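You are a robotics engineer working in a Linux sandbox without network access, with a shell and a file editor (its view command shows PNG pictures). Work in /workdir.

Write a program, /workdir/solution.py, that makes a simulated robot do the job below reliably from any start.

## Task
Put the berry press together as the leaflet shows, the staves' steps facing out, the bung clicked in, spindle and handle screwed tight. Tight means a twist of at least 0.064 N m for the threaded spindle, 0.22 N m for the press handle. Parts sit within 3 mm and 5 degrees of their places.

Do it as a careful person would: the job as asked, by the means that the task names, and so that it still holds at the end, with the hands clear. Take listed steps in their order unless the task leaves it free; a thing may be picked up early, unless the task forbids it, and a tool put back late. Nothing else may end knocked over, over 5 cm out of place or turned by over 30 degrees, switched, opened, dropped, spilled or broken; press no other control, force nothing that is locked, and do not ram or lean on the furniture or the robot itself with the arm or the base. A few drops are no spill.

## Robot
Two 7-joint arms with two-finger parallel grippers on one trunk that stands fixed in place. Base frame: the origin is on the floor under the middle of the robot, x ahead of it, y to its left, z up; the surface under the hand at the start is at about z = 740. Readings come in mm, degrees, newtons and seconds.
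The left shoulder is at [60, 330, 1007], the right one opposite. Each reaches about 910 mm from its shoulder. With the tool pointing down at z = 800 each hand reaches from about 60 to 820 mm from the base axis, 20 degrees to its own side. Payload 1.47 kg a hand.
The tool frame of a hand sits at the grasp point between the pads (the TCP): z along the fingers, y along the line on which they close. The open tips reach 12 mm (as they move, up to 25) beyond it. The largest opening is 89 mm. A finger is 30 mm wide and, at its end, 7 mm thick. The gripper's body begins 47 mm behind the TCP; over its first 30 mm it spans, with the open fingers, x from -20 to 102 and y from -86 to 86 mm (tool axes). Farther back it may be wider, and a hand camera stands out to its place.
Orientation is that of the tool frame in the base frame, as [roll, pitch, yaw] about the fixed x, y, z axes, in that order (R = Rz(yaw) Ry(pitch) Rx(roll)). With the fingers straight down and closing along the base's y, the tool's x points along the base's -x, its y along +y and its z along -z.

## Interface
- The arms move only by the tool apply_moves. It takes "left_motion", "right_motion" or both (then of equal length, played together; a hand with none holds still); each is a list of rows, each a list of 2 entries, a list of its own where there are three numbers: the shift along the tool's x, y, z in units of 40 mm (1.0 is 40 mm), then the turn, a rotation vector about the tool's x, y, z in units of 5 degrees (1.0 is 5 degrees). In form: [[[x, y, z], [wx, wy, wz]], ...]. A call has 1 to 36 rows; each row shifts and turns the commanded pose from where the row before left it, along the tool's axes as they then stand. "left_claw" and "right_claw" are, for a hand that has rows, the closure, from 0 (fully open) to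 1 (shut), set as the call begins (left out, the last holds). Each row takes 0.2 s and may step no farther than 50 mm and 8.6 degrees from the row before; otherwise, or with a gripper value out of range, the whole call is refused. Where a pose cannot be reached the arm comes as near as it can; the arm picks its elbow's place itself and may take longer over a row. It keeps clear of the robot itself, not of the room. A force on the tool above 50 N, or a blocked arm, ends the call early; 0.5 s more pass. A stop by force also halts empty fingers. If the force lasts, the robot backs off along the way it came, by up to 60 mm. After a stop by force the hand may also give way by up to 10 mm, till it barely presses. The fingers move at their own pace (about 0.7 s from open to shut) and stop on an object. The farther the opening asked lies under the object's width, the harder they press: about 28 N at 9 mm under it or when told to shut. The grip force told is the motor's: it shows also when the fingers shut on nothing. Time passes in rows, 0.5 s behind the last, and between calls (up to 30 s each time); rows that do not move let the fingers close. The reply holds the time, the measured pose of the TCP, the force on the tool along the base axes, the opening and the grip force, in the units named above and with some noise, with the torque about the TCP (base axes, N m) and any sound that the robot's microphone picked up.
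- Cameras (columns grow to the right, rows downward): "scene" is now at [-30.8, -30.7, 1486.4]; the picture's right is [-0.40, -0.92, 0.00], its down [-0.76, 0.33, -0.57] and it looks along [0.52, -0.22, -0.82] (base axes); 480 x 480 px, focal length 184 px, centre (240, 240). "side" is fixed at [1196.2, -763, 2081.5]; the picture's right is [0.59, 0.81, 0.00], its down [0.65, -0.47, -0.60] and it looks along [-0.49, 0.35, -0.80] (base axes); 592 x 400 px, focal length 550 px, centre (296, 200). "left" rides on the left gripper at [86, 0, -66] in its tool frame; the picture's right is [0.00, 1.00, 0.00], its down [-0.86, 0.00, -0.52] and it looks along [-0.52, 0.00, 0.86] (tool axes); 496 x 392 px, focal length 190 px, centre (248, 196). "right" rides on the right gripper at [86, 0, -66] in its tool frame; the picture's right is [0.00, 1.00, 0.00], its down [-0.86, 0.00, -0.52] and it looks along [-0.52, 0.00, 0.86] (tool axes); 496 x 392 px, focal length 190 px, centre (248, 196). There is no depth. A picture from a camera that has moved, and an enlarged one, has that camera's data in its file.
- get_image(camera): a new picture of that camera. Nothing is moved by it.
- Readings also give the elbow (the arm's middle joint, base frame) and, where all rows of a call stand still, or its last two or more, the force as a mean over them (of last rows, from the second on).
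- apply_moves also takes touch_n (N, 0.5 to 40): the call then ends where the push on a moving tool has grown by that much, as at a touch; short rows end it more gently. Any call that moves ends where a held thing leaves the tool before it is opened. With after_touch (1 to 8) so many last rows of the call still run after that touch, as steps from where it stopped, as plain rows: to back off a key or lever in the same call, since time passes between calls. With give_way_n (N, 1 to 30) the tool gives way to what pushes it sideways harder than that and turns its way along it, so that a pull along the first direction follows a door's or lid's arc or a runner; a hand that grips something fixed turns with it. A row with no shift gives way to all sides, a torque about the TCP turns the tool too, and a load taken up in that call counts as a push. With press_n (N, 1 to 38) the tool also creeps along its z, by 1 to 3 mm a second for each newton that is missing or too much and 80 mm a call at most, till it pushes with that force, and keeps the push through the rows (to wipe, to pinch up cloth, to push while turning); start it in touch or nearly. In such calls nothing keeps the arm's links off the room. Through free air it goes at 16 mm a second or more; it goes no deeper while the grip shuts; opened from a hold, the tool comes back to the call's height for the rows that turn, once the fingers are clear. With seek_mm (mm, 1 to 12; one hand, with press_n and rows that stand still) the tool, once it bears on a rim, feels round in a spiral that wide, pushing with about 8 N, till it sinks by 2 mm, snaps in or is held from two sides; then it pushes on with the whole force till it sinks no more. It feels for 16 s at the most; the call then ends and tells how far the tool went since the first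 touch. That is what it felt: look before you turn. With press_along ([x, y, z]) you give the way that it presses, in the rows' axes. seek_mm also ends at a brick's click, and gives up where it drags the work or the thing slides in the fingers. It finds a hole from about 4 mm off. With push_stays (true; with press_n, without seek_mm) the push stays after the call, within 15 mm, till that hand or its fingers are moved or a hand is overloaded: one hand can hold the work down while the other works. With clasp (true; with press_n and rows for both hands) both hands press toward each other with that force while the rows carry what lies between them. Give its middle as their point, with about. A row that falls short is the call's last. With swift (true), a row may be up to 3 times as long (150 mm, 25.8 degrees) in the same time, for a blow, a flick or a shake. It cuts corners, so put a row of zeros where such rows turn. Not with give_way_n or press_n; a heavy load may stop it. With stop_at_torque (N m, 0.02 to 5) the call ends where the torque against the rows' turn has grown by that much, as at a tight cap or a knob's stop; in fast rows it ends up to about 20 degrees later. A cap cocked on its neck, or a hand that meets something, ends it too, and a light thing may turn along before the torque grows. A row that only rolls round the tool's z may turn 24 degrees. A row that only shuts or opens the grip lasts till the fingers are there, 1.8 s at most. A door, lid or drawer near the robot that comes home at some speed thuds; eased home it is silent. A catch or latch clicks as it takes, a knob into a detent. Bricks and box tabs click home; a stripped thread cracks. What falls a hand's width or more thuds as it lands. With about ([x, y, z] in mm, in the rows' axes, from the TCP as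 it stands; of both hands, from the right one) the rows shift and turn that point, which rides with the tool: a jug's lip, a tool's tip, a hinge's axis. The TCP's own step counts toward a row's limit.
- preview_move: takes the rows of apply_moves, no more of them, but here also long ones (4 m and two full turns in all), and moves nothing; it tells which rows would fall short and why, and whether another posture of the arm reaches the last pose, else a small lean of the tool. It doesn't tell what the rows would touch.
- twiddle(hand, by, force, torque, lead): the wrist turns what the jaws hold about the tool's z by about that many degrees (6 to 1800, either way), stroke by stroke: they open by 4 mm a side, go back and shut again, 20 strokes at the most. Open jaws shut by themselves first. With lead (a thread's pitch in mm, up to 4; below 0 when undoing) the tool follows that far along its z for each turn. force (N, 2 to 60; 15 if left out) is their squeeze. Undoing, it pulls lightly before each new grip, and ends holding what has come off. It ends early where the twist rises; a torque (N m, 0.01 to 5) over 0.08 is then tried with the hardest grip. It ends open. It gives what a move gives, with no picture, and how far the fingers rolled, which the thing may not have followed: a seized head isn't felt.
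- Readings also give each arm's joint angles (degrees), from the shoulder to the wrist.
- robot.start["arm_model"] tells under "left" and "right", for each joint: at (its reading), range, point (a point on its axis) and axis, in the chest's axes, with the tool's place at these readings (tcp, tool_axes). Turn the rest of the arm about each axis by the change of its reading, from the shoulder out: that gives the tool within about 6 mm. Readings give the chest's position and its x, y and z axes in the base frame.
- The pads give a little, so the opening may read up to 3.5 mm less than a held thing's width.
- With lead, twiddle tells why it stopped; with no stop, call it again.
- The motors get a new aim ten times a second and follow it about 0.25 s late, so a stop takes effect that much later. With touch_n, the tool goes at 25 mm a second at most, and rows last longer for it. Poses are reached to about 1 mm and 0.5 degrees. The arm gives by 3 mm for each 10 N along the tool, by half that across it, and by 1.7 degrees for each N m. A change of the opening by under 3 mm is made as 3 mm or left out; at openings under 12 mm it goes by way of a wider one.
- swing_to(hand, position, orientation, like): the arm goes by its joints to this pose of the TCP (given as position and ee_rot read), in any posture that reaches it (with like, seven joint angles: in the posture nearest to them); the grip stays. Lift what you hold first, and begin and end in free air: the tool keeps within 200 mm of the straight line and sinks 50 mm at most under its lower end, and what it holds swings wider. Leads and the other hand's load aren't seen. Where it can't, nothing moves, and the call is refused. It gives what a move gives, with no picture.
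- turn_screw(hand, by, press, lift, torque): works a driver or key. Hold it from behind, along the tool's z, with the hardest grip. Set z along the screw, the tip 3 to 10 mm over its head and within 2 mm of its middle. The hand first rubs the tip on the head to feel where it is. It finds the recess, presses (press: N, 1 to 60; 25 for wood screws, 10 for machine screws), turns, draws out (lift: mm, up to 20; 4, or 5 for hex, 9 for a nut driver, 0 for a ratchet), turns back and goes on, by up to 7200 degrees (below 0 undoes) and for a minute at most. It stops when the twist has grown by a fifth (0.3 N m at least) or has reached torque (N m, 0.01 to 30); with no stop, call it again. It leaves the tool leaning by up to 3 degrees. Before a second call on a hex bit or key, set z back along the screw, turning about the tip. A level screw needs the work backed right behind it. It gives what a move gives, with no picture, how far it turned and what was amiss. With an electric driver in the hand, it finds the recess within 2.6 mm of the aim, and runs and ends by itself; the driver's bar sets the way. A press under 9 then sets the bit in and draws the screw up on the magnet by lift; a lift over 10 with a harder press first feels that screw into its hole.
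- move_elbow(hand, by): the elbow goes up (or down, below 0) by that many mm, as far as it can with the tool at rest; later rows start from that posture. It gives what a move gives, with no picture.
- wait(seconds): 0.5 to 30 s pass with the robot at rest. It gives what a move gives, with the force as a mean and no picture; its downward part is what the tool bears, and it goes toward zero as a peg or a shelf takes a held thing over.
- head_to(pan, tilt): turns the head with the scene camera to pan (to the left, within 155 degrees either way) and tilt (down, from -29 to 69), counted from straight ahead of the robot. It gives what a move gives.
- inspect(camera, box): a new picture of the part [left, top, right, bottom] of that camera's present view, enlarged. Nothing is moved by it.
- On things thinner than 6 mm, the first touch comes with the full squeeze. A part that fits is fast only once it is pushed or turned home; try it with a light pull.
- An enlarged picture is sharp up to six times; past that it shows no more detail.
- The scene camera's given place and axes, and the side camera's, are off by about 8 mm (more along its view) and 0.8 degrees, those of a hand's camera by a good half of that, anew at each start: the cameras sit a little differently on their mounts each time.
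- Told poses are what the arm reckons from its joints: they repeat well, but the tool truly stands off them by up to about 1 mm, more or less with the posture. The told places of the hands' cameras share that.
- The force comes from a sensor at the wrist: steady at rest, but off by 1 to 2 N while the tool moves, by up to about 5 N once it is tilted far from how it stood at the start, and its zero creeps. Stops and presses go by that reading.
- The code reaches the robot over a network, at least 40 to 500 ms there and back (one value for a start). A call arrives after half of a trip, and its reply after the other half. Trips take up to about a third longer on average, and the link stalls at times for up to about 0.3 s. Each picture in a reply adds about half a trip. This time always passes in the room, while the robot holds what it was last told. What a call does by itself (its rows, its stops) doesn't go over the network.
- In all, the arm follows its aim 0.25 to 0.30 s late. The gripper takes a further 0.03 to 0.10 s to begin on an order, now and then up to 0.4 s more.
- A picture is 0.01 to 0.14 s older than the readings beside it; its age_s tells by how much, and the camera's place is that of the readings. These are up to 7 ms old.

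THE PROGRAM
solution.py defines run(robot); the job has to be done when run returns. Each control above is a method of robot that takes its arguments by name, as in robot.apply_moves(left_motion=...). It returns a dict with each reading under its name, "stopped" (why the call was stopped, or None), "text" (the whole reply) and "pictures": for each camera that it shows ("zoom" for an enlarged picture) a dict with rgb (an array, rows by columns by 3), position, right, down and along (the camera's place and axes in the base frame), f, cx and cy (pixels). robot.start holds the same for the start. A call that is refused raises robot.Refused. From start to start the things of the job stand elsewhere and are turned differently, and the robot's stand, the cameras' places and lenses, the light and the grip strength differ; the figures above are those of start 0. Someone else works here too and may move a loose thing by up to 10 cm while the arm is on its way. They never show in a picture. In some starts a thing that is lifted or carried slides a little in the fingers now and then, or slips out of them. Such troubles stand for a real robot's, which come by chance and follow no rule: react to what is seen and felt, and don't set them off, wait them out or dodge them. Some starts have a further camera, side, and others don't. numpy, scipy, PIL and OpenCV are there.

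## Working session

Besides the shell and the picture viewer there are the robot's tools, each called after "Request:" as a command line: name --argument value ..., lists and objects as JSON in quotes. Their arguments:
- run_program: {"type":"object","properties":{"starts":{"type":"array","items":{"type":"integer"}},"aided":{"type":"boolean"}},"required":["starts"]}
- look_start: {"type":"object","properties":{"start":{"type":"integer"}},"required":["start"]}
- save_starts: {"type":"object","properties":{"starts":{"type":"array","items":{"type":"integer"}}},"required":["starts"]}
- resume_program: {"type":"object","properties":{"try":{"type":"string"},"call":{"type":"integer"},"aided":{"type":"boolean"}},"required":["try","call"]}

Start 0 reads:
time: 0.0
left_position: [388.6, 46.8, 1051.9]
left_ee_rot: [-179.9, 0.1, -180.0]
left_force: [0.0, 0.0, 0.0]
left_torque: [0.0, 0.0, 0.0]
left_gripper_width: 88.8
left_gripper_force: 0.0
left_joint angles: [35.4, -9.0, 4.9, 112.7, 0.8, 76.1, -140.0]
left_elbow: [62.0, 323.0, 1305.1]
right_position: [465.6, -352.9, 1068.6]
right_ee_rot: [180.0, 0.0, -180.0]
right_force: [0.0, 0.0, 0.0]
right_torque: [0.0, 0.0, 0.0]
right_gripper_width: 88.8
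right_gripper_force: 0.0
right_joint angles: [-60.9, -22.7, 47.4, 114.4, 16.7, 81.8, 161.7]
right_elbow: [55.1, -241.0, 1290.7]
chest position: [0.0, 0.1, 1007.0]
chest axes: [[1.0, 0.0, 0.0], [0.0, 1.0, 0.0], [0.0, 0.0, 1.0]]
head pan, tilt: [-23.3, 55.5]
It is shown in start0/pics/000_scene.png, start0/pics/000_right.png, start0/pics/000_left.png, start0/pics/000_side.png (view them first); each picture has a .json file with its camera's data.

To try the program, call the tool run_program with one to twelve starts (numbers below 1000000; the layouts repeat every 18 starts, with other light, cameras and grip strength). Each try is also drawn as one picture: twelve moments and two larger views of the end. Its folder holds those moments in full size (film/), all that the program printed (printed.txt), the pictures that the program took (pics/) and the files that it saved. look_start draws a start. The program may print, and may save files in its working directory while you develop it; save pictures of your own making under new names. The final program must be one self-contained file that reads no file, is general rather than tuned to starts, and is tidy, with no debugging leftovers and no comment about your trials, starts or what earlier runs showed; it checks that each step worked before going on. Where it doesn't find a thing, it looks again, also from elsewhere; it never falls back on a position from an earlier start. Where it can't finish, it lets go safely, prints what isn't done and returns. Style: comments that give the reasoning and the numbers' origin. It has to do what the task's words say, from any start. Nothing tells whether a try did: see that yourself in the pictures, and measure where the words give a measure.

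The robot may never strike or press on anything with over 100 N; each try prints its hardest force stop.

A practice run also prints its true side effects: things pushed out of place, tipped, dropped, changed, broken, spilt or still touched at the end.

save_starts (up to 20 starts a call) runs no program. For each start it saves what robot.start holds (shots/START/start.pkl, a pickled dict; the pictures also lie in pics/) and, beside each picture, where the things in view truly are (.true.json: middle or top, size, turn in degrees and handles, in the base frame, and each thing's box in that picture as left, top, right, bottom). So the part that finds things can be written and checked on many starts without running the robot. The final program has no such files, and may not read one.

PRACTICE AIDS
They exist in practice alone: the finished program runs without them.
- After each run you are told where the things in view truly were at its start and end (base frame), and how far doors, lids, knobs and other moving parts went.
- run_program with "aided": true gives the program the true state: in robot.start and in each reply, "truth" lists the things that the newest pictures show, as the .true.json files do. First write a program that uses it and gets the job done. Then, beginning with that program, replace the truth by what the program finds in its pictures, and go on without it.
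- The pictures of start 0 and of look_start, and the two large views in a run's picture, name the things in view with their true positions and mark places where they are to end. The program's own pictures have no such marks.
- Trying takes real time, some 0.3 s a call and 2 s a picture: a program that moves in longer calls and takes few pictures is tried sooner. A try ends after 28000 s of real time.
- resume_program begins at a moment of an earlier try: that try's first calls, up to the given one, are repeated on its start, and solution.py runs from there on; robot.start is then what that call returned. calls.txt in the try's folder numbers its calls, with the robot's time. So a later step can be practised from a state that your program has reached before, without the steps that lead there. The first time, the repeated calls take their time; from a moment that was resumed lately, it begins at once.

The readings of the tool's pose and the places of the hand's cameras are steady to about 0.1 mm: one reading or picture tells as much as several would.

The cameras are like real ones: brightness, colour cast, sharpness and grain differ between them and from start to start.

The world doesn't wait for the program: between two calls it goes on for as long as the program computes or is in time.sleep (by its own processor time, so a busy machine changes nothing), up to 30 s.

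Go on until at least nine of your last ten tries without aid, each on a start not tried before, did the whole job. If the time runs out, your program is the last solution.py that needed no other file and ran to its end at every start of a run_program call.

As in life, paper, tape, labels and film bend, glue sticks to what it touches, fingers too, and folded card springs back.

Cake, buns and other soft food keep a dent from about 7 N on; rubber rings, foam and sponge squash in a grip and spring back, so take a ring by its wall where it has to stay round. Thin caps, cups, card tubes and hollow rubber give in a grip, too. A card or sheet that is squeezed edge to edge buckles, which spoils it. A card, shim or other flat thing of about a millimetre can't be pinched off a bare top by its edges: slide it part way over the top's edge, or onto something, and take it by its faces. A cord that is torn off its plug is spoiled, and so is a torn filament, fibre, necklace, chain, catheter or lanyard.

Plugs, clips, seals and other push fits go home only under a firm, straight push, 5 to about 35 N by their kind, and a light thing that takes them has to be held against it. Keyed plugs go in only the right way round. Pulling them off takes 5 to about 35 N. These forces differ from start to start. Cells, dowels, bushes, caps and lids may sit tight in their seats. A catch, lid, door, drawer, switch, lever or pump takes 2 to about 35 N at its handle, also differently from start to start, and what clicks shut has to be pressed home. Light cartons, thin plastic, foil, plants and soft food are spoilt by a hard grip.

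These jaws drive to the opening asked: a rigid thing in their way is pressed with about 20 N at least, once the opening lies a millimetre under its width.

```bash
cd /workdir; ls -laR . | head -50; cat start0/pics/*.json; nproc; free -g; python3 -V
```

```text
.:
total 16
drwxr-xr-x  4 agent agent 4096 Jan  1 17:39 .
drwxr-xr-x 22 root  root  4096 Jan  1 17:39 ..
drwxr-xr-x  2 agent agent 4096 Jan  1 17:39 pics
drwxr-xr-x  3 agent agent 4096 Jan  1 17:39 start0

./pics:
total 8
drwxr-xr-x 2 agent agent 4096 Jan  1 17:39 .
drwxr-xr-x 4 agent agent 4096 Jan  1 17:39 ..

./start0:
total 12
drwxr-xr-x 3 agent agent 4096 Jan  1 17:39 .
drwxr-xr-x 4 agent agent 4096 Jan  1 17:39 ..
drwxr-xr-x 2 agent agent 4096 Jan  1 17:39 pics

./start0/pics:
total 1444
drwxr-xr-x 2 agent agent   4096 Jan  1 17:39 .
drwxr-xr-x 3 agent agent   4096 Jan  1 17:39 ..
-rw-r--r-- 1 agent agent    192 Jan  1  1970 000_left.json
-rw-r--r-- 1 agent agent 287439 Jan  1  1970 000_left.png
-rw-r--r-- 1 agent agent    195 Jan  1  1970 000_right.json
-rw-r--r-- 1 agent agent 325185 Jan  1  1970 000_right.png
-rw-r--r-- 1 agent agent    195 Jan  1  1970 000_scene.json
-rw-r--r-- 1 agent agent 391819 Jan  1  1970 000_scene.png
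-rw-r--r-- 1 agent agent    197 Jan  1  1970 000_side.json
-rw-r--r-- 1 agent agent 439385 Jan  1  1970 000_side.png
{"position": [301.5, 47.0, 1118.3], "right": [0.0011, 1.0, -0.0029], "down": [0.8552, 0.0006, 0.5184], "along": [0.5184, -0.003, -0.8552], "f": 189.8, "cx": 248.0, "cy": 196.0, "age_s": 0.023}{"position": [378.8, -352.8, 1134.4], "right": [0.0003, 1.0, -0.0007], "down": [0.8557, 0.0001, 0.5174], "along": [0.5174, -0.0007, -0.8557], "f": 189.8, "cx": 248.0, "cy": 196.0, "age_s": 0.036}{"position": [-30.8, -30.7, 1486.4], "right": [-0.3953, -0.9186, 0.0], "down": [-0.7569, 0.3257, -0.5666], "along": [0.5204, -0.224, -0.824], "f": 184.5, "cx": 240.0, "cy": 240.0, "age_s": 0.033}{"position": [1196.2, -763.0, 2081.5], "right": [0.5858, 0.8105, 0.0], "down": [0.6468, -0.4675, -0.6025], "along": [-0.4883, 0.3529, -0.7981], "f": 549.5, "cx": 296.0, "cy": 200.0, "age_s": 0.043}2
               total        used        free      shared  buff/cache   available
Mem:               3           0           3           0           0           3
Swap:              0           0           0
Python 3.13.15
```

View /workdir/start0/pics/000_scene.png

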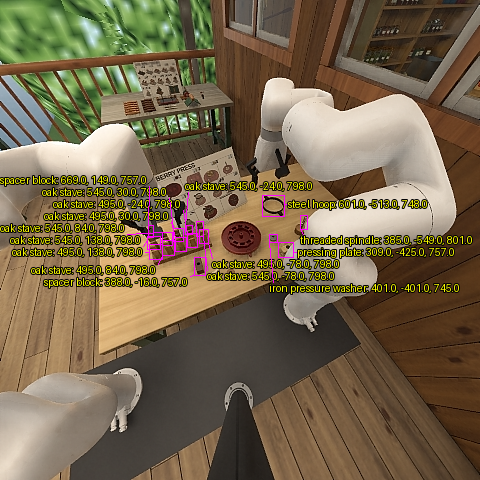

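View /workdir/start0/pics/000_right.png

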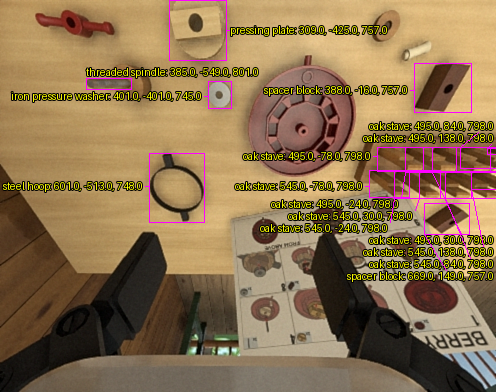

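View /workdir/start0/pics/000_left.png

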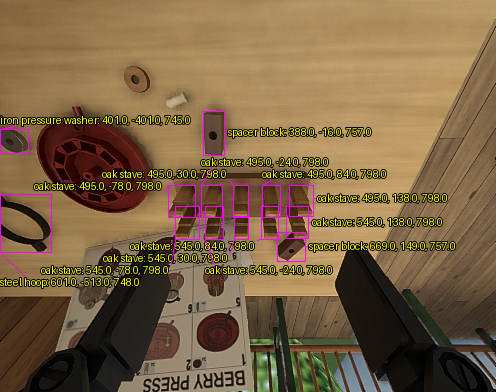

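View /workdir/start0/pics/000_side.png

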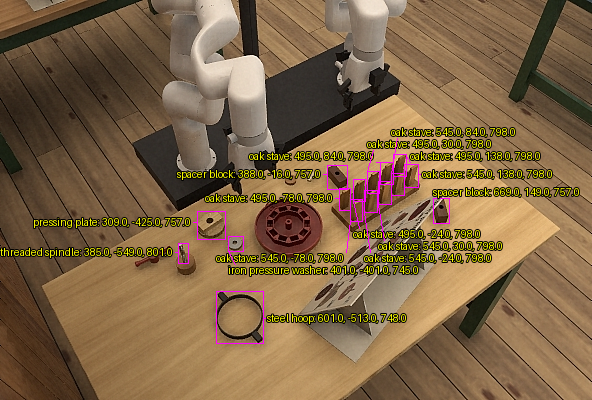

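Request:
save_starts --starts '[0,1,2,3,4,5,6,7,8,9,10,11,12,13,14,15,16,17]'

```text
shots/0: start.pkl, pics/000_scene.true.json, pics/000_right.true.json, pics/000_left.true.json, pics/000_side.true.json
shots/1: start.pkl, pics/000_scene.true.json, pics/000_right.true.json, pics/000_left.true.json, pics/000_side.true.json
shots/2: start.pkl, pics/000_scene.true.json, pics/000_right.true.json, pics/000_left.true.json, pics/000_side.true.json
shots/3: start.pkl, pics/000_scene.true.json, pics/000_right.true.json, pics/000_left.true.json, pics/000_side.true.json
shots/4: start.pkl, pics/000_scene.true.json, pics/000_right.true.json, pics/000_left.true.json, pics/000_side.true.json
shots/5: start.pkl, pics/000_scene.true.json, pics/000_right.true.json, pics/000_left.true.json, pics/000_side.true.json
shots/6: start.pkl, pics/000_scene.true.json, pics/000_right.true.json, pics/000_left.true.json, pics/000_side.true.json
shots/7: start.pkl, pics/000_scene.true.json, pics/000_right.true.json, pics/000_left.true.json, pics/000_side.true.json
shots/8: start.pkl, pics/000_scene.true.json, pics/000_right.true.json, pics/000_left.true.json, pics/000_side.true.json
shots/9: start.pkl, pics/000_scene.true.json, pics/000_right.true.json, pics/000_left.true.json, pics/000_side.true.json
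shots/10: start.pkl, pics/000_scene.true.json, pics/000_right.true.json, pics/000_left.true.json, pics/000_side.true.json
shots/11: start.pkl, pics/000_scene.true.json, pics/000_right.true.json, pics/000_left.true.json, pics/000_side.true.json
shots/12: start.pkl, pics/000_scene.true.json, pics/000_right.true.json, pics/000_left.true.json, pics/000_side.true.json
shots/13: start.pkl, pics/000_scene.true.json, pics/000_right.true.json, pics/000_left.true.json, pics/000_side.true.json
shots/14: start.pkl, pics/000_scene.true.json, pics/000_right.true.json, pics/000_left.true.json, pics/000_side.true.json
shots/15: start.pkl, pics/000_scene.true.json, pics/000_right.true.json, pics/000_left.true.json, pics/000_side.true.json
shots/16: start.pkl, pics/000_scene.true.json, pics/000_right.true.json, pics/000_left.true.json, pics/000_side.true.json
shots/17: start.pkl, pics/000_scene.true.json, pics/000_right.true.json, pics/000_left.true.json, pics/000_side.true.json
```

```bash
cd /workdir; ls -R shots | head -40; cat shots/0/pics/*side*.true.json; python3 -c "
import pickle
d=pickle.load(open('shots/0/start.pkl','rb'))
for k,v in d.items():
    if k!='pictures': print(k,':',v)
"
```

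```text
shots:
0
1
10
11
12
13
14
15
16
17
2
3
4
5
6
7
8
9

shots/0:
pics
start.pkl

shots/0/pics:
000_left.json
000_left.png
000_left.true.json
000_right.json
000_right.png
000_right.true.json
000_scene.json
000_scene.png
000_scene.true.json
000_side.json
000_side.png
000_side.true.json

shots/1:
pics
{"time_s": 0.0, "things": [{"name": "oak stave", "centre": [495.0, 138.0, 798.0], "size": [15.0, 24.0, 105.0], "yaw": 180.0, "tilt": 0, "foot_top_z": [746.0, 851.0], "box": [393, 154, 406, 176]}, {"name": "oak stave", "centre": [495.0, 84.0, 798.0], "size": [15.0, 24.0, 105.0], "yaw": 180.0, "tilt": 0, "foot_top_z": [746.0, 851.0], "box": [380, 162, 393, 184]}, {"name": "oak stave", "centre": [495.0, 30.0, 798.0], "size": [15.0, 24.0, 105.0], "yaw": 180.0, "tilt": 0, "foot_top_z": [746.0, 851.0], "box": [367, 171, 379, 193]}, {"name": "oak stave", "centre": [495.0, -24.0, 798.0], "size": [15.0, 24.0, 105.0], "yaw": 180.0, "tilt": 0, "foot_top_z": [746.0, 851.0], "box": [353, 179, 365, 201]}, {"name": "oak stave", "centre": [495.0, -78.0, 798.0], "size": [15.0, 24.0, 105.0], "yaw": 180.0, "tilt": 0, "foot_top_z": [746.0, 851.0], "box": [339, 188, 350, 210]}, {"name": "oak stave", "centre": [545.0, 138.0, 798.0], "size": [15.0, 24.0, 105.0], "yaw": 180.0, "tilt": 0, "foot_top_z": [746.0, 851.0], "box": [404, 164, 418, 187]}, {"name": "oak stave", "centre": [545.0, 84.0, 798.0], "size": [15.0, 24.0, 105.0], "yaw": 180.0, "tilt": 0, "foot_top_z": [746.0, 851.0], "box": [391, 173, 404, 195]}, {"name": "oak stave", "centre": [545.0, 30.0, 798.0], "size": [15.0, 24.0, 105.0], "yaw": 180.0, "tilt": 0, "foot_top_z": [746.0, 851.0], "box": [378, 181, 391, 204]}, {"name": "oak stave", "centre": [545.0, -24.0, 798.0], "size": [15.0, 24.0, 105.0], "yaw": 180.0, "tilt": 0, "foot_top_z":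 [746.0, 851.0], "box": [364, 190, 377, 212]}, {"name": "oak stave", "centre": [545.0, -78.0, 798.0], "size": [15.0, 24.0, 105.0], "yaw": 180.0, "tilt": 0, "foot_top_z": [746.0, 851.0], "box": [350, 199, 362, 221]}, {"name": "steel hoop", "centre": [601.0, -513.0, 748.0], "size": [176.0, 121.0, 17.0], "yaw": 4.0, "tilt": 0, "foot_top_z": [740.0, 757.0], "handles": [[678.0, -507.0, 749.0], [524.0, -519.0, 749.0]], "box": [216, 291, 263, 343]}, {"name": "pressing plate", "centre": [309.0, -425.0, 757.0], "size": [81.0, 81.0, 34.0], "yaw": -85.0, "tilt": 0, "foot_top_z": [740.0, 774.0], "handles": [[311.0, -447.0, 766.0]], "box": [197, 211, 225, 239]}, {"name": "spacer block", "centre": [388.0, -16.0, 757.0], "size": [68.0, 30.0, 34.0], "yaw": -5.0, "tilt": 0, "foot_top_z": [740.0, 774.0], "box": [327, 165, 347, 189]}, {"name": "spacer block", "centre": [669.0, 149.0, 757.0], "size": [68.0, 30.0, 34.0], "yaw": 147.0, "tilt": 0, "foot_top_z": [740.0, 774.0], "box": [433, 198, 449, 223]}, {"name": "iron pressure washer", "centre": [401.0, -401.0, 745.0], "size": [42.0, 42.0, 11.0], "yaw": 76.0, "tilt": 0, "foot_top_z": [740.0, 751.0], "box": [228, 236, 243, 251]}, {"name": "threaded spindle", "centre": [385.0, -549.0, 801.0], "size": [12.0, 12.0, 113.0], "yaw": -76.0, "tilt": 0, "foot_top_z": [744.0, 857.0], "box": [178, 243, 188, 263]}]}stopped : None
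text : time: 0.0
left_position: [388.6, 46.8, 1051.9]
left_ee_rot: [-179.9, 0.1, -180.0]
left_force: [0.0, 0.0, 0.0]
left_torque: [0.0, 0.0, 0.0]
left_gripper_width: 88.8
left_gripper_force: 0.0
left_joint angles: [35.4, -9.0, 4.9, 112.7, 0.8, 76.1, -140.0]
left_elbow: [62.0, 323.0, 1305.1]
right_position: [465.6, -352.9, 1068.6]
right_ee_rot: [180.0, 0.0, -180.0]
right_force: [0.0, 0.0, 0.0]
right_torque: [0.0, 0.0, 0.0]
right_gripper_width: 88.8
right_gripper_force: 0.0
right_joint angles: [-60.9, -22.7, 47.4, 114.4, 16.7, 81.8, 161.7]
right_elbow: [55.1, -241.0, 1290.7]
chest position: [0.0, 0.1, 1007.0]
chest axes: [[1.0, 0.0, 0.0], [0.0, 1.0, 0.0], [0.0, 0.0, 1.0]]
head pan, tilt: [-23.3, 55.5]
time : 0.0
left_position : [388.6, 46.8, 1051.9]
left_ee_rot : [-179.9, 0.1, -180.0]
left_force : [0.0, 0.0, 0.0]
left_torque : [0.0, 0.0, 0.0]
left_gripper_width : 88.8
left_gripper_force : 0.0
left_joint angles : [35.4, -9.0, 4.9, 112.7, 0.8, 76.1, -140.0]
left_elbow : [62.0, 323.0, 1305.1]
right_position : [465.6, -352.9, 1068.6]
right_ee_rot : [180.0, 0.0, -180.0]
right_force : [0.0, 0.0, 0.0]
right_torque : [0.0, 0.0, 0.0]
right_gripper_width : 88.8
right_gripper_force : 0.0
right_joint angles : [-60.9, -22.7, 47.4, 114.4, 16.7, 81.8, 161.7]
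right_elbow : [55.1, -241.0, 1290.7]
chest position : [0.0, 0.1, 1007.0]
chest axes : [[1.0, 0.0, 0.0], [0.0, 1.0, 0.0], [0.0, 0.0, 1.0]]
head pan, tilt : [-23.3, 55.5]
arm_model : {'left': {'at': [35.37, -8.98, 4.92, 112.7, 0.84, 76.13, -139.99], 'range': [[-175.0, 175.0], [-116.0, 118.0], [-175.0, 175.0], [-3.0, 181.0], [-175.0, 175.0], [-95.0, 178.0], [-175.0, 175.0]], 'point': [[60.0, 330.0, 0.0], [60.0, 330.0, 0.0], [22.7, 356.5, 289.4], [62.2, 322.9, 297.6], [330.3, 96.2, 291.4], [330.3, 96.2, 291.4], [388.6, 47.1, 194.6]], 'axis': [[0.0, 0.0, -1.0], [0.5789, 0.8154, 0.0], [0.1273, -0.0904, -0.9877], [0.6459, 0.7633, 0.0134], [-0.7436, 0.625, 0.2377], [0.6433, 0.7656, -0.0008], [-0.0011, 0.002, 1.0]], 'slides': [False, False, False, False, False, False, False], 'tcp': [388.8, 46.8, 44.8], 'tool_axes': [[-1.0, 0.0005, -0.0011], [0.0005, 1.0, -0.002], [0.0011, -0.002, -1.0]]}, 'right': {'at': [-60.89, -22.74, 47.41, 114.41, 16.73, 81.82, 161.74], 'range': [[-175.0, 175.0], [-116.0, 118.0], [-175.0, 175.0], [-3.0, 181.0], [-175.0, 175.0], [-95.0, 178.0], [-175.0, 175.0]], 'point': [[60.0, -330.0, 0.0], [60.0, -330.0, 0.0], [4.9, -231.1, 270.2], [54.6, -240.9, 284.0], [393.6, -329.2, 308.5], [393.6, -329.2, 308.5], [465.7, -352.9, 211.4]], 'axis': [[0.0, 0.0, 1.0], [0.8737, 0.4865, 0.0], [-0.188, 0.3377, 0.9223], [0.2609, 0.9225, -0.2846], [0.94, -0.3099, -0.1429], [0.3132, 0.9497, 0.0004], [-0.0004, 0.0005, -1.0]], 'slides': [False, False, False, False, False, False, False], 'tcp': [465.7, -352.9, 61.6], 'tool_axes': [[-1.0, -0.0001, 0.0004], [-0.0001, 1.0, 0.0005], [-0.0004, 0.0005, -1.0]]}}
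```

```bash
cd /workdir; cat > mont.py <<'E'
import sys
from PIL import Image, ImageDraw
def mont(files,out,cols=3,scale=1.0,labels=None,crop=None):
    ims=[Image.open(f).convert('RGB') if isinstance(f,str) else Image.fromarray(f) for f in files]
    if crop: ims=[i.crop(crop) for i in ims]
    ims=[i.resize((int(i.width*scale),int(i.height*scale)),Image.LANCZOS) for i in ims]
    w=max(i.width for i in ims);h=max(i.height for i in ims)
    rows=(len(ims)+cols-1)//cols
    M=Image.new('RGB',(w*cols,h*rows))
    for k,i in enumerate(ims):
        M.paste(i,((k%cols)*w,(k//cols)*h))
        l=labels[k] if labels else (files[k][-28:] if isinstance(files[k],str) else str(k))
        ImageDraw.Draw(M).text(((k%cols)*w+2,(k//cols)*h+2),l,fill=(0,255,255))
    M.save(out)
if __name__=='__main__':
    mont(sys.argv[4:],sys.argv[1],int(sys.argv[2]),float(sys.argv[3]))
E
python3 -c "
from mont import *
mont([f'shots/{i}/pics/000_side.png' for i in range(18)],'m.png',4,1.0,crop=(40,80,540,400),labels=[str(i) for i in range(18)])
"
python3 - <<'E'
import json,glob,pickle
for s in range(18):
    d={}
    for f in glob.glob(f'shots/{s}/pics/*.true.json'):
        for t in json.load(open(f))['things']:
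            d[(t['name'],tuple(t['centre']))]=t
    st=pickle.load(open(f'shots/{s}/start.pkl','rb'))
    print('==',s,st['left_position'],st['right_position'],st['chest position'],st['head pan, tilt'])
    sv=[t for k,t in d.items() if k[0]=='oak stave']
    print('  staves',len(sv),sorted(t['centre'][:2] for t in sv)[0],sorted(t['centre'][:2] for t in sv)[-1],sv[0]['centre'][2],sv[0]['size'],set(t['yaw'] for t in sv))
    for k,t in sorted(d.items()):
        if k[0]!='oak stave': print('  ',t['name'],t['centre'],t['size'],t['yaw'],t['tilt'])
E
```

```text
== 0 [388.6, 46.8, 1051.9] [465.6, -352.9, 1068.6] [0.0, 0.1, 1007.0] [-23.3, 55.5]
  staves 10 [495.0, -78.0] [545.0, 138.0] 798.0 [15.0, 24.0, 105.0] {180.0}
   iron pressure washer [401.0, -401.0, 745.0] [42.0, 42.0, 11.0] 76.0 0
   pressing plate [309.0, -425.0, 757.0] [81.0, 81.0, 34.0] -85.0 0
   spacer block [388.0, -16.0, 757.0] [68.0, 30.0, 34.0] -5.0 0
   spacer block [669.0, 149.0, 757.0] [68.0, 30.0, 34.0] 147.0 0
   steel hoop [601.0, -513.0, 748.0] [176.0, 121.0, 17.0] 4.0 0
   threaded spindle [385.0, -549.0, 801.0] [12.0, 12.0, 113.0] -76.0 0
== 1 [438.5, 146.8, 987.8] [442.5, -256.5, 1000.2] [-0.2, 0.1, 1007.1] [-21.5, 59.3]
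  staves 10 [366.0, -57.0] [440.0, 152.0] 798.0 [15.0, 24.0, 105.0] {174.0}
   iron pressure washer [467.0, -638.0, 745.0] [42.0, 42.0, 11.0] 105.0 0
   pressing plate [293.0, -537.0, 757.0] [81.0, 81.0, 34.0] 146.0 0
   spacer block [268.0, 7.0, 757.0] [68.0, 30.0, 34.0] -117.0 0
   spacer block [633.0, 118.0, 757.0] [68.0, 30.0, 34.0] 19.0 0
   steel hoop [467.0, -511.0, 748.0] [176.0, 121.0, 17.0] 6.0 0
   threaded spindle [379.0, -649.0, 801.0] [12.0, 12.0, 113.0] -87.0 0
== 2 [442.4, 134.3, 1062.6] [407.4, -219.4, 1024.6] [0.1, -0.1, 1006.9] [-15.4, 56.3]
  staves 10 [556.0, 119.0] [659.0, -77.0] 798.0 [15.0, 24.0, 105.0] {-165.0}
   iron pressure washer [400.0, -567.0, 745.0] [42.0, 42.0, 11.0] -132.0 0
   pressing plate [455.0, -448.0, 757.0] [81.0, 81.0, 34.0] 157.0 0
   spacer block [456.0, -28.0, 757.0] [68.0, 30.0, 34.0] 29.0 0
   spacer block [616.0, 260.0, 757.0] [68.0, 30.0, 34.0] 154.0 0
   steel hoop [629.0, -480.0, 748.0] [176.0, 121.0, 17.0] -87.0 0
   threaded spindle [547.0, -679.0, 801.0] [12.0, 12.0, 113.0] -55.0 0Traceback (most recent call last):
  File "<stdin>", line 8, in <module>
KeyError: 'head pan, tilt'
```

View /workdir/m.png

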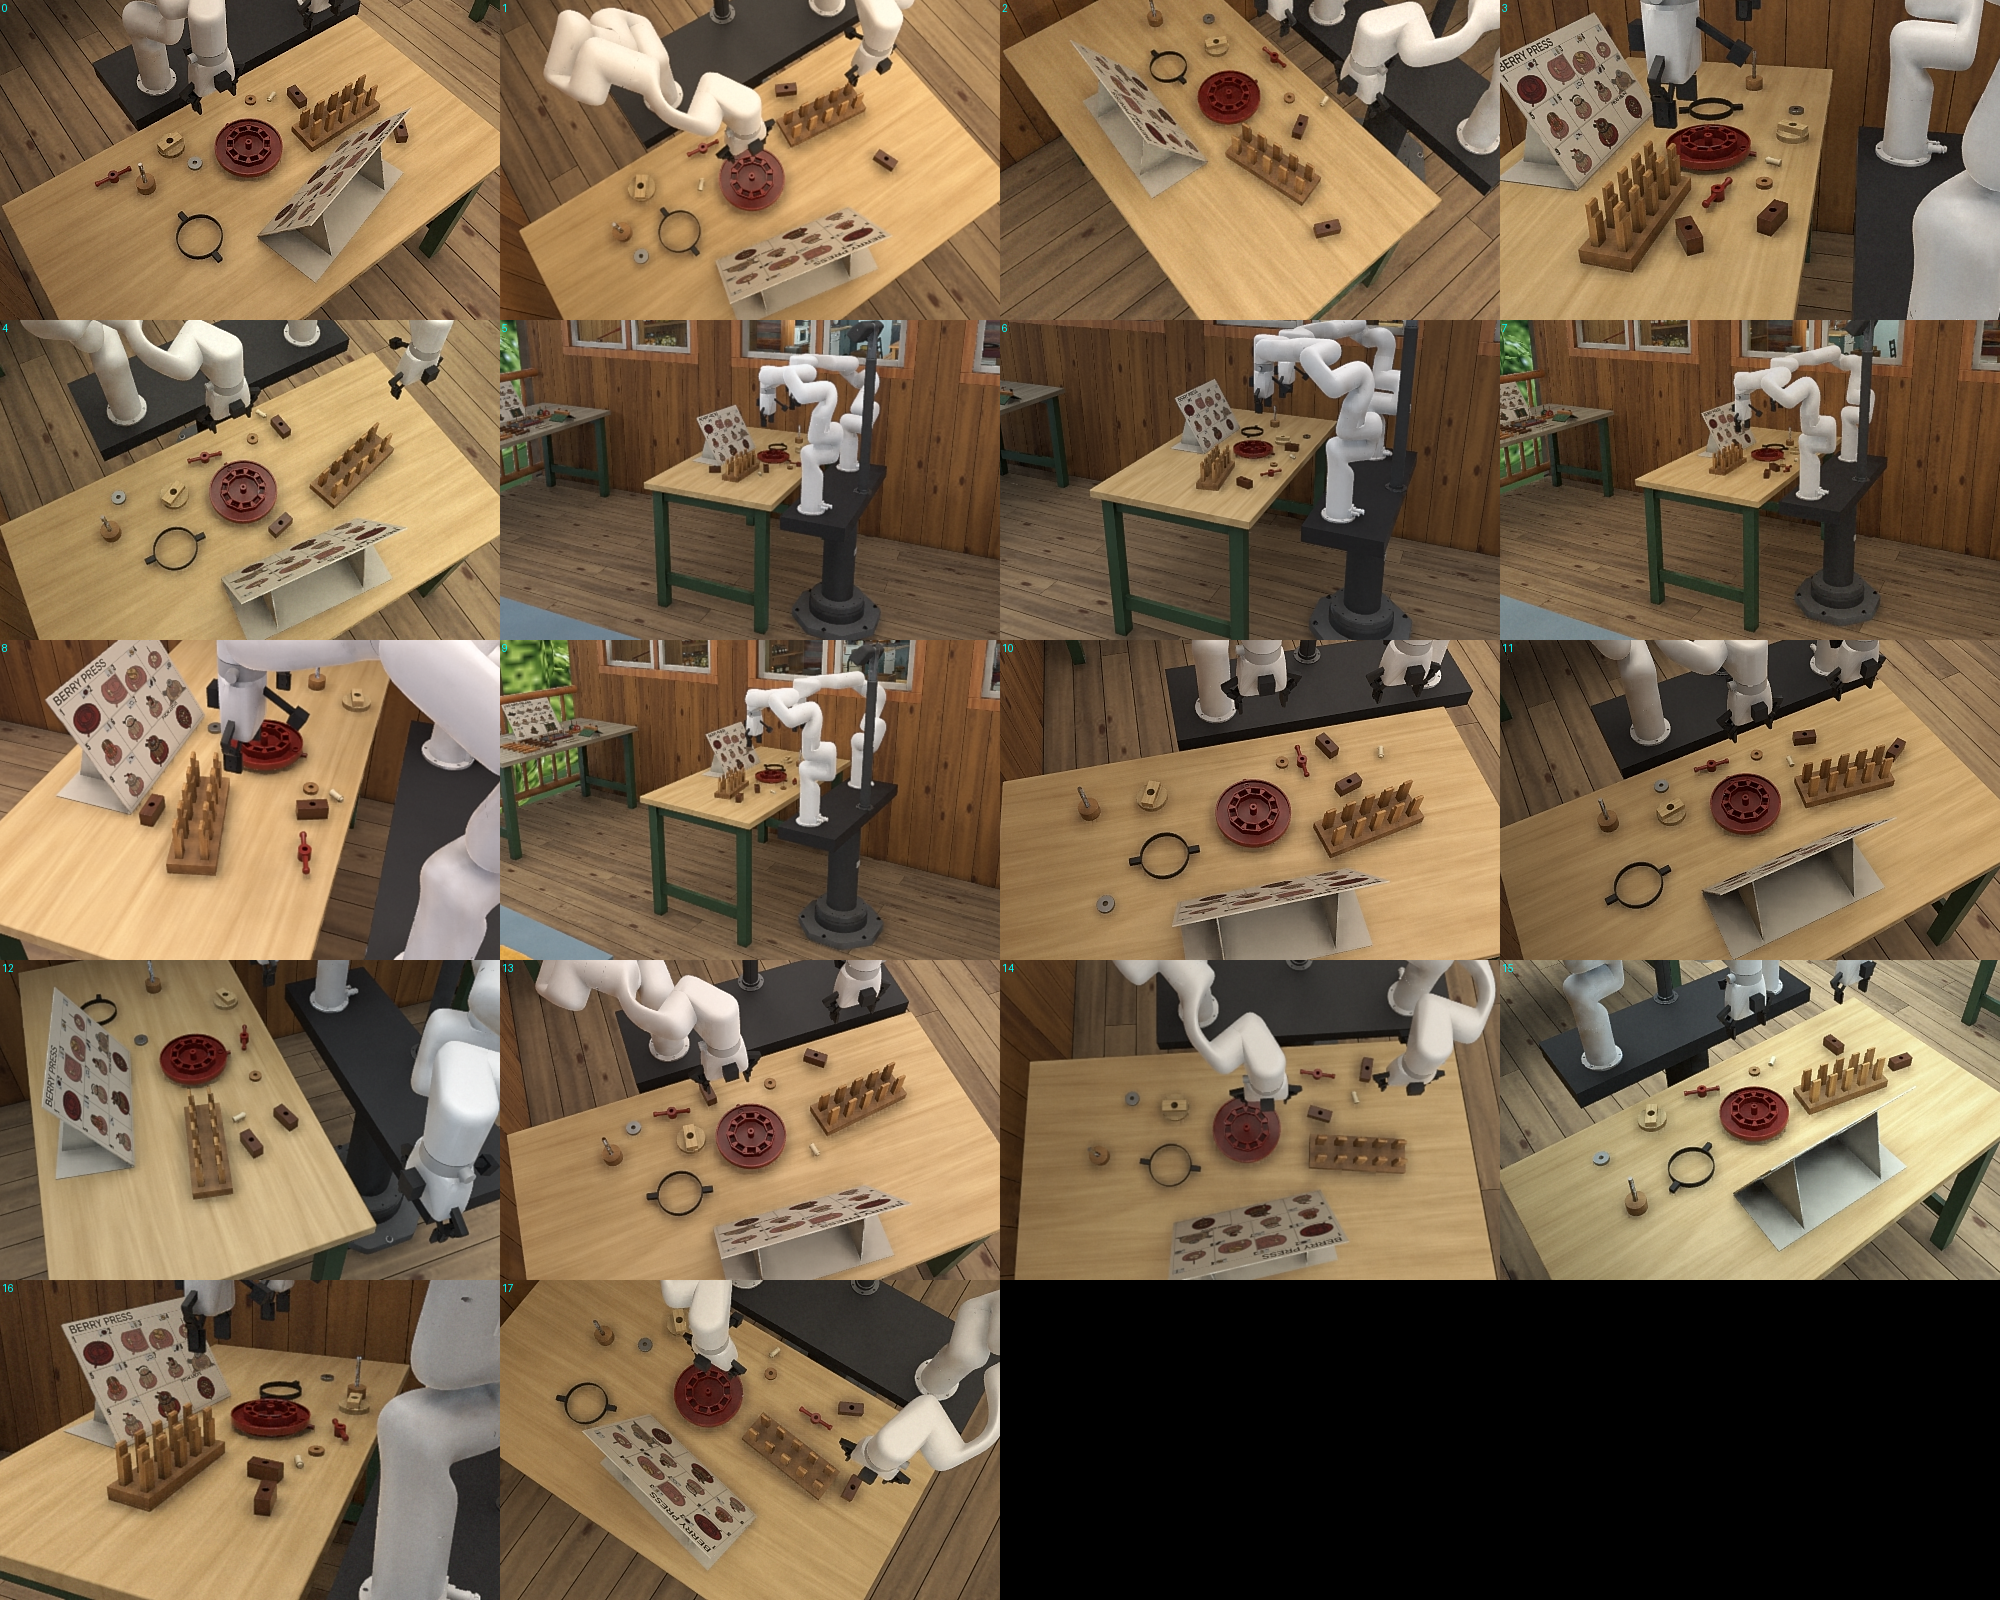

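```bash
cd /workdir; python3 - <<'E'
import json,glob,pickle
for s in range(18):
    d={}
    for f in glob.glob(f'shots/{s}/pics/*.true.json'):
        for t in json.load(open(f))['things']:
            d[(t['name'],tuple(t['centre']))]=t
    st=pickle.load(open(f'shots/{s}/start.pkl','rb'))
    print('==',s,st['left_position'],st['right_position'],st['chest position'],st.get('head pan, tilt'), list(st['pictures']), [ (p['rgb'].shape[:2],round(p['f'])) for p in st['pictures'].values()])
    sv=[t for k,t in d.items() if k[0]=='oak stave']
    print('  staves',len(sv),sorted(t['centre'][:2] for t in sv)[0],sorted(t['centre'][:2] for t in sv)[-1],sv[0]['centre'][2],sv[0]['size'],set(t['yaw'] for t in sv))
    print('  ','; '.join(f"{t['name'].split()[-1]} {[int(x) for x in t['centre']]} {t['yaw']:.0f}" for k,t in sorted(d.items()) if k[0]!='oak stave'))
E
cat > solution.py <<'E'
import numpy as np
def run(robot):
    print(robot.start.keys())
    print(robot.start.get('truth'))
    r=robot.inspect(camera='scene',box=[145,140,245,230])
    print(r['text'])
    r=robot.inspect(camera='right',box=[225,200,496,392])
    r=robot.inspect(camera='right',box=[230,40,380,190])
    r=robot.inspect(camera='left',box=[60,225,270,392])
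    print({k:v for k,v in r['pictures']['zoom'].items() if k!='rgb'},r['pictures']['zoom']['rgb'].shape)
E
```

```text
== 0 [388.6, 46.8, 1051.9] [465.6, -352.9, 1068.6] [0.0, 0.1, 1007.0] [-23.3, 55.5] ['scene', 'right', 'left', 'side'] [((480, 480), 184), ((392, 496), 190), ((392, 496), 190), ((400, 592), 550)]
  staves 10 [495.0, -78.0] [545.0, 138.0] 798.0 [15.0, 24.0, 105.0] {180.0}
   washer [401, -401, 745] 76; plate [309, -425, 757] -85; block [388, -16, 757] -5; block [669, 149, 757] 147; hoop [601, -513, 748] 4; spindle [385, -549, 801] -76
== 1 [438.5, 146.8, 987.8] [442.5, -256.5, 1000.2] [-0.2, 0.1, 1007.1] [-21.5, 59.3] ['scene', 'right', 'left', 'side'] [((480, 480), 193), ((392, 496), 190), ((392, 496), 190), ((400, 592), 550)]
  staves 10 [366.0, -57.0] [440.0, 152.0] 798.0 [15.0, 24.0, 105.0] {174.0}
   washer [467, -638, 745] 105; plate [293, -537, 757] 146; block [268, 7, 757] -117; block [633, 118, 757] 19; hoop [467, -511, 748] 6; spindle [379, -649, 801] -87
== 2 [442.4, 134.3, 1062.6] [407.4, -219.4, 1024.6] [0.1, -0.1, 1006.9] [-15.4, 56.3] ['scene', 'right', 'left', 'side'] [((480, 480), 190), ((392, 496), 190), ((392, 496), 190), ((400, 592), 550)]
  staves 10 [556.0, 119.0] [659.0, -77.0] 798.0 [15.0, 24.0, 105.0] {-165.0}
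   washer [400, -567, 745] -132; plate [455, -448, 757] 157; block [456, -28, 757] 29; block [616, 260, 757] 154; hoop [629, -480, 748] -87; spindle [547, -679, 801] -55
== 3 [433.6, 161.8, 1042.0] [404.3, -225.8, 1091.2] [-0.1, 0.1, 1007.1] None ['scene', 'right', 'left', 'side'] [((480, 480), 580), ((392, 496), 190), ((392, 496), 190), ((400, 592), 550)]
  staves 10 [526.0, -69.0] [594.0, 143.0] 798.0 [15.0, 24.0, 105.0] {175.0}
   washer [331, -526, 745] 168; plate [324, -375, 757] -23; block [316, 1, 757] 70; block [453, 82, 757] 124; hoop [561, -489, 748] 19; spindle [477, -685, 801] -108
== 4 [557.7, 339.3, 1004.4] [439.1, -146.5, 1048.5] [0.1, -0.1, 1007.1] None ['scene', 'right', 'left', 'side'] [((480, 480), 659), ((392, 496), 190), ((392, 496), 190), ((400, 592), 550)]
  staves 10 [544.0, 269.0] [646.0, 72.0] 798.0 [15.0, 24.0, 105.0] {-166.0}
   washer [338, -471, 745] -5; plate [413, -328, 757] 118; block [367, 59, 757] -175; block [647, -110, 757] -76; hoop [560, -394, 748] -93; spindle [430, -530, 801] -92
== 5 [377.0, 105.0, 1072.5] [368.7, -279.8, 1081.3] [0.1, -0.3, 1007.0] None ['scene', 'right', 'left', 'side'] [((480, 480), 659), ((392, 496), 190), ((392, 496), 190), ((400, 592), 550)]
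  staves 10 [539.0, -96.0] [595.0, 119.0] 798.0 [15.0, 24.0, 105.0] {179.0}
   washer [310, -525, 745] -44; plate [402, -513, 757] 8; block [460, -86, 757] 116; block [709, 49, 757] -152; hoop [564, -525, 748] -89; spindle [488, -712, 801] -59
== 6 [409.1, 216.3, 1094.1] [439.9, -143.0, 1061.9] [0.1, -0.0, 1007.0] None ['scene', 'right', 'left', 'side'] [((480, 480), 659), ((392, 496), 190), ((392, 496), 190), ((400, 592), 550)]
  staves 10 [598.0, 285.0] [683.0, 81.0] 798.0 [15.0, 24.0, 105.0] {-170.0}
   washer [430, -460, 745] -164; plate [519, -338, 757] -169; block [440, -250, 757] -177; block [489, 224, 757] -19; hoop [721, -418, 748] 97; spindle [650, -574, 801] -79
== 7 [450.4, 266.1, 1022.0] [441.0, -139.9, 1049.5] [-0.0, -0.1, 1007.1] None ['scene', 'right', 'left', 'side'] [((480, 480), 658), ((392, 496), 190), ((392, 496), 190), ((400, 592), 550)]
  staves 10 [596.0, 221.0] [649.0, 6.0] 798.0 [15.0, 24.0, 105.0] {-179.0}
   washer [357, -536, 745] -2; plate [389, -315, 757] -174; block [362, 160, 757] -73; block [371, 44, 757] 148; hoop [541, -346, 748] 1; spindle [492, -466, 801] -65
== 8 [429.2, 172.8, 1020.9] [436.5, -153.6, 994.9] [-0.1, -0.1, 1006.9] None ['scene', 'right', 'left', 'side'] [((480, 480), 659), ((392, 496), 190), ((392, 496), 190), ((400, 592), 550)]
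  staves 10 [498.0, 204.0] [601.0, 8.0] 798.0 [15.0, 24.0, 105.0] {-165.0}
   washer [656, -246, 745] 172; plate [321, -495, 757] 104; block [333, -4, 757] -158; block [662, 110, 757] -88; hoop [652, -446, 748] -22; spindle [453, -561, 801] -110
== 9 [452.5, 209.6, 1062.6] [367.1, -136.1, 1085.5] [0.1, 0.0, 1007.1] None ['scene', 'right', 'left', 'side'] [((480, 480), 659), ((392, 496), 190), ((392, 496), 190), ((400, 592), 550)]
  staves 10 [594.0, 253.0] [680.0, 49.0] 798.0 [15.0, 24.0, 105.0] {-170.0}
   washer [426, -529, 745] 129; plate [654, -533, 757] 95; block [512, 80, 757] -54; block [513, 262, 757] -71; hoop [643, -350, 748] -10; spindle [534, -497, 801] -114
== 10 [387.9, 54.7, 1062.4] [379.3, -265.2, 1094.3] [-0.0, 0.2, 1006.9] [-27.4, 58.1] ['scene', 'right', 'left', 'side'] [((480, 480), 182), ((392, 496), 190), ((392, 496), 190), ((400, 592), 550)]
  staves 10 [499.0, 87.0] [587.0, -116.0] 798.0 [15.0, 24.0, 105.0] {-170.0}
   washer [617, -692, 745] -78; plate [344, -553, 757] 157; block [283, -49, 757] 23; block [422, -30, 757] 108; hoop [522, -540, 748] -90; spindle [351, -717, 801] -104
== 11 [448.8, 113.5, 1050.5] [430.8, -170.1, 1024.9] [0.1, 0.2, 1006.9] [-14.1, 57.4] ['scene', 'right', 'left', 'side'] [((480, 480), 211), ((392, 496), 190), ((392, 496), 190), ((400, 592), 550)]
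  staves 10 [471.0, -14.0] [562.0, 188.0] 798.0 [15.0, 24.0, 105.0] {169.0}
   washer [279, -382, 745] -40; plate [377, -391, 757] -83; block [321, 72, 757] 71; block [493, 288, 757] 115; hoop [542, -548, 748] 94; spindle [329, -555, 801] -90
== 12 [356.4, 599.3, 1086.5] [370.3, -126.3, 1072.8] [0.0, -0.1, 1006.9] None ['scene', 'right', 'left', 'side'] [((480, 480), 659), ((392, 496), 190), ((392, 496), 190), ((400, 592), 550)]
  staves 10 [562.0, 16.0] [651.0, 220.0] 798.0 [15.0, 24.0, 105.0] {170.0}
   washer [682, -348, 745] 177; plate [382, -439, 757] -73; block [384, 95, 757] 108; block [497, 145, 757] 103; hoop [787, -523, 748] -101; spindle [589, -593, 801] -54
== 13 [379.1, 97.0, 1090.8] [431.6, -249.1, 1039.6] [-0.1, 0.0, 1006.9] [-15.5, 59.2] ['scene', 'right', 'left', 'side'] [((480, 480), 221), ((392, 496), 190), ((392, 496), 190), ((400, 592), 550)]
  staves 10 [419.0, 235.0] [497.0, 27.0] 798.0 [15.0, 24.0, 105.0] {-173.0}
   washer [309, -504, 745] 13; plate [403, -361, 757] -7; block [274, 75, 757] -133; block [278, -271, 757] 5; hoop [543, -433, 748] -103; spindle [377, -577, 801] -91
== 14 [420.5, 193.0, 1009.5] [439.0, -149.0, 1011.4] [-0.0, 0.0, 1007.0] [-14.3, 58.4] ['scene', 'right', 'left', 'side'] [((480, 480), 217), ((392, 496), 190), ((392, 496), 190), ((400, 592), 550)]
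  staves 10 [508.0, 6.0] [583.0, 214.0] 798.0 [15.0, 24.0, 105.0] {173.0}
   washer [339, -535, 745] -112; plate [374, -406, 757] -92; block [295, 167, 757] -14; block [423, 15, 757] 70; hoop [544, -424, 748] -101; spindle [507, -624, 801] -94
== 15 [512.2, 282.6, 984.8] [493.3, -78.7, 1020.8] [-0.1, -0.1, 1007.2] [-6.3, 53.6] ['scene', 'right', 'left', 'side'] [((480, 480), 217), ((392, 496), 190), ((392, 496), 190), ((400, 592), 550)]
  staves 10 [576.0, 72.0] [668.0, 273.0] 798.0 [15.0, 24.0, 105.0] {168.0}
   washer [431, -512, 745] -164; plate [391, -337, 757] -33; block [469, 287, 757] -1; block [655, 396, 757] -102; hoop [599, -339, 748] 112; spindle [617, -508, 801] -117
== 16 [437.0, 153.2, 1041.4] [432.2, -164.1, 1030.8] [-0.1, 0.0, 1007.0] None ['scene', 'right', 'left', 'side'] [((480, 480), 576), ((392, 496), 190), ((392, 496), 190), ((400, 592), 550)]
  staves 10 [516.0, 13.0] [585.0, 224.0] 798.0 [15.0, 24.0, 105.0] {175.0}
   washer [415, -593, 745] 32; plate [285, -375, 757] -86; block [331, 159, 757] 99; block [370, 59, 757] 176; hoop [506, -421, 748] -106; spindle [299, -472, 801] -67
== 17 [455.6, 265.1, 1012.7] [430.7, -169.7, 1000.6] [-0.1, -0.0, 1007.0] None ['scene', 'right', 'left', 'side'] [((480, 480), 659), ((392, 496), 190), ((392, 496), 190), ((400, 592), 550)]
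  staves 10 [444.0, -15.0] [518.0, 194.0] 798.0 [15.0, 24.0, 105.0] {174.0}
   washer [428, -446, 745] 75; plate [316, -397, 757] -136; block [276, 164, 757] -63; block [468, 277, 757] 2; hoop [665, -482, 748] -68; spindle [472, -561, 801] -86
```

Request:
run_program --starts '[0]' --aided true

```text
start 0: the program ran to its end; ended at 1 s after 4 calls; force stops 0; side effects: none; picture: runs/002_start0/film.png
truly, at the start (base frame, mm): oak stave middle [495.0, 138.0, 798.0], turned 180.0 degrees; oak stave middle [495.0, 84.0, 798.0], turned 180.0 degrees; oak stave middle [495.0, 30.0, 798.0], turned 180.0 degrees; oak stave middle [495.0, -24.0, 798.0], turned 180.0 degrees; oak stave middle [495.0, -78.0, 798.0], turned 180.0 degrees; oak stave middle [545.0, 138.0, 798.0], turned 180.0 degrees; oak stave middle [545.0, 84.0, 798.0], turned 180.0 degrees; oak stave middle [545.0, 30.0, 798.0], turned 180.0 degrees; oak stave middle [545.0, -24.0, 798.0], turned 180.0 degrees; oak stave middle [545.0, -78.0, 798.0], turned 180.0 degrees; steel hoop middle [601.0, -513.0, 748.0], turned 4.0 degrees; pressing plate middle [309.0, -425.0, 757.0], turned -85.0 degrees; spacer block middle [388.0, -16.0, 757.0], turned -5.0 degrees; spacer block middle [669.0, 149.0, 757.0], turned 147.0 degrees; iron pressure washer middle [401.0, -401.0, 745.0], turned 76.0 degrees; threaded spindle middle [385.0, -549.0, 801.0], turned -76.0 degrees
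truly, at the end (base frame, mm): oak stave middle [495.0, 138.0, 798.0], turned 180.0 degrees; oak stave middle [495.0, 84.0, 798.0], turned 180.0 degrees; oak stave middle [495.0, 30.0, 798.0], turned 180.0 degrees; oak stave middle [495.0, -24.0, 798.0], turned 180.0 degrees; oak stave middle [495.0, -78.0, 798.0], turned 180.0 degrees; oak stave middle [545.0, 138.0, 798.0], turned 180.0 degrees; oak stave middle [545.0, 84.0, 798.0], turned 180.0 degrees; oak stave middle [545.0, 30.0, 798.0], turned 180.0 degrees; oak stave middle [545.0, -24.0, 798.0], turned 180.0 degrees; oak stave middle [545.0, -78.0, 798.0], turned 180.0 degrees; steel hoop middle [601.0, -513.0, 748.0], turned 4.0 degrees; pressing plate middle [309.0, -425.0, 757.0], turned -85.0 degrees; spacer block middle [388.0, -16.0, 757.0], turned -5.0 degrees; spacer block middle [669.0, 149.0, 757.0], turned 147.0 degrees; iron pressure washer middle [401.0, -401.0, 745.0], turned 76.0 degrees; threaded spindle middle [385.0, -549.0, 801.0], turned -76.0 degrees
 'centre': [495.0, 84.0, 798.0], 'size': [15.0, 24.0, 105.0], 'yaw': 180.0, 'tilt': 0, 'foot_top_z': [746.0, 851.0]}, {'name': 'oak stave', 'centre': [495.0, 30.0, 798.0], 'size': [15.0, 24.0, 105.0], 'yaw': 180.0, 'tilt': 0, 'foot_top_z': [746.0, 851.0]}, {'name': 'oak stave', 'centre': [495.0, -24.0, 798.0], 'size': [15.0, 24.0, 105.0], 'yaw': 180.0, 'tilt': 0, 'foot_top_z': [746.0, 851.0]}, {'name': 'oak stave', 'centre': [495.0, -78.0, 798.0], 'size': [15.0, 24.0, 105.0], 'yaw': 180.0, 'tilt': 0, 'foot_top_z': [746.0, 851.0]}, {'name': 'oak stave', 'centre': [545.0, 138.0, 798.0], 'size': [15.0, 24.0, 105.0], 'yaw': 180.0, 'tilt': 0, 'foot_top_z': [746.0, 851.0]}, {'name': 'oak stave', 'centre': [545.0, 84.0, 798.0], 'size': [15.0, 24.0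, 105.0], 'yaw': 180.0, 'tilt': 0, 'foot_top_z': [746.0, 851.0]}, {'name': 'oak stave', 'centre': [545.0, 30.0, 798.0], 'size': [15.0, 24.0, 105.0], 'yaw': 180.0, 'tilt': 0, 'foot_top_z': [746.0, 851.0]}, {'name': 'oak stave', 'centre': [545.0, -24.0, 798.0], 'size': [15.0, 24.0, 105.0], 'yaw': 180.0, 'tilt': 0, 'foot_top_z': [746.0, 851.0]}, {'name': 'oak stave', 'centre': [545.0, -78.0, 798.0], 'size': [15.0, 24.0, 105.0], 'yaw': 180.0, 'tilt': 0, 'foot_top_z': [746.0, 851.0]}, {'name': 'steel hoop', 'centre': [601.0, -513.0, 748.0], 'size': [176.0, 121.0, 17.0], 'yaw': 4.0, 'tilt': 0, 'foot_top_z': [740.0, 757.0], 'handles': [[678.0, -507.0, 749.0], [524.0, -519.0, 749.0]]}, {'name': 'pressing plate', 'centre': [309.0, -425.0, 757.0], 'size': [81.0, 81.0, 34.0], 'yaw': -85.0, 'tilt': 0, 'foot_top_z': [740.0, 774.0], 'handles': [[311.0, -447.0, 766.0]]}, {'name': 'spacer block', 'centre': [388.0, -16.0, 757.0], 'size': [68.0, 30.0, 34.0], 'yaw': -5.0, 'tilt': 0, 'foot_top_z': [740.0, 774.0]}, {'name': 'spacer block', 'centre': [669.0, 149.0, 757.0], 'size': [68.0, 30.0, 34.0], 'yaw': 147.0, 'tilt': 0, 'foot_top_z': [740.0, 774.0]}, {'name': 'iron pressure washer', 'centre': [401.0, -401.0, 745.0], 'size': [42.0, 42.0, 11.0], 'yaw': 76.0, 'tilt': 0, 'foot_top_z': [740.0, 751.0]}, {'name': 'threaded spindle', 'centre': [385.0, -549.0, 801.0], 'size': [12.0, 12.0, 113.0], 'yaw': -76.0, 'tilt': 0, 'foot_top_z': [744.0, 857.0]}]
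4.80 times; it has an f, cx and cy of its own
{'position': array([ 301.5,   46.9, 1118.3]), 'right': array([ 0.001 ,  1.    , -0.0029]), 'down': array([8.552e-01, 6.000e-04, 5.184e-01]), 'along': array([ 0.5184, -0.003 , -0.8552]), 'f': 445.6, 'cx': 442.8, 'cy': -68.1, 'age_s': 0.033} (392, 496, 3)
```

```bash
cd /workdir; ls -R runs/002_start0 | head -40; cat runs/002_start0/calls.txt; python3 mont.py m.png 2 2 runs/002_start0/pics/*zoom*.png;  python3 -c "
from mont import *
mont([f'shots/{i}/pics/000_scene.png' for i in range(18)],'m2.png',5,0.8,labels=[str(i) for i in range(18)])
"
```

```text
runs/002_start0:
calls.txt
film
film.png
pics
printed.txt
solution.py

runs/002_start0/film:
00_0s.png
01_0s.png
02_0s.png
03_0s.png
04_0s.png
05_0s.png
06_1s.png
07_1s.png
08_1s.png
09_1s.png
10_1s.png
11_1s.png

runs/002_start0/pics:
000_left.json
000_left.png
000_right.json
000_right.png
000_scene.json
000_scene.png
000_side.json
000_side.png
001_zoom.json
001_zoom.png
002_zoom.json
002_zoom.png
003_zoom.json
003_zoom.png
004_zoom.json
004_zoom.png
1 0.1 s inspect
2 0.4 s inspect
3 0.8 s inspect
4 1.0 s inspect
```

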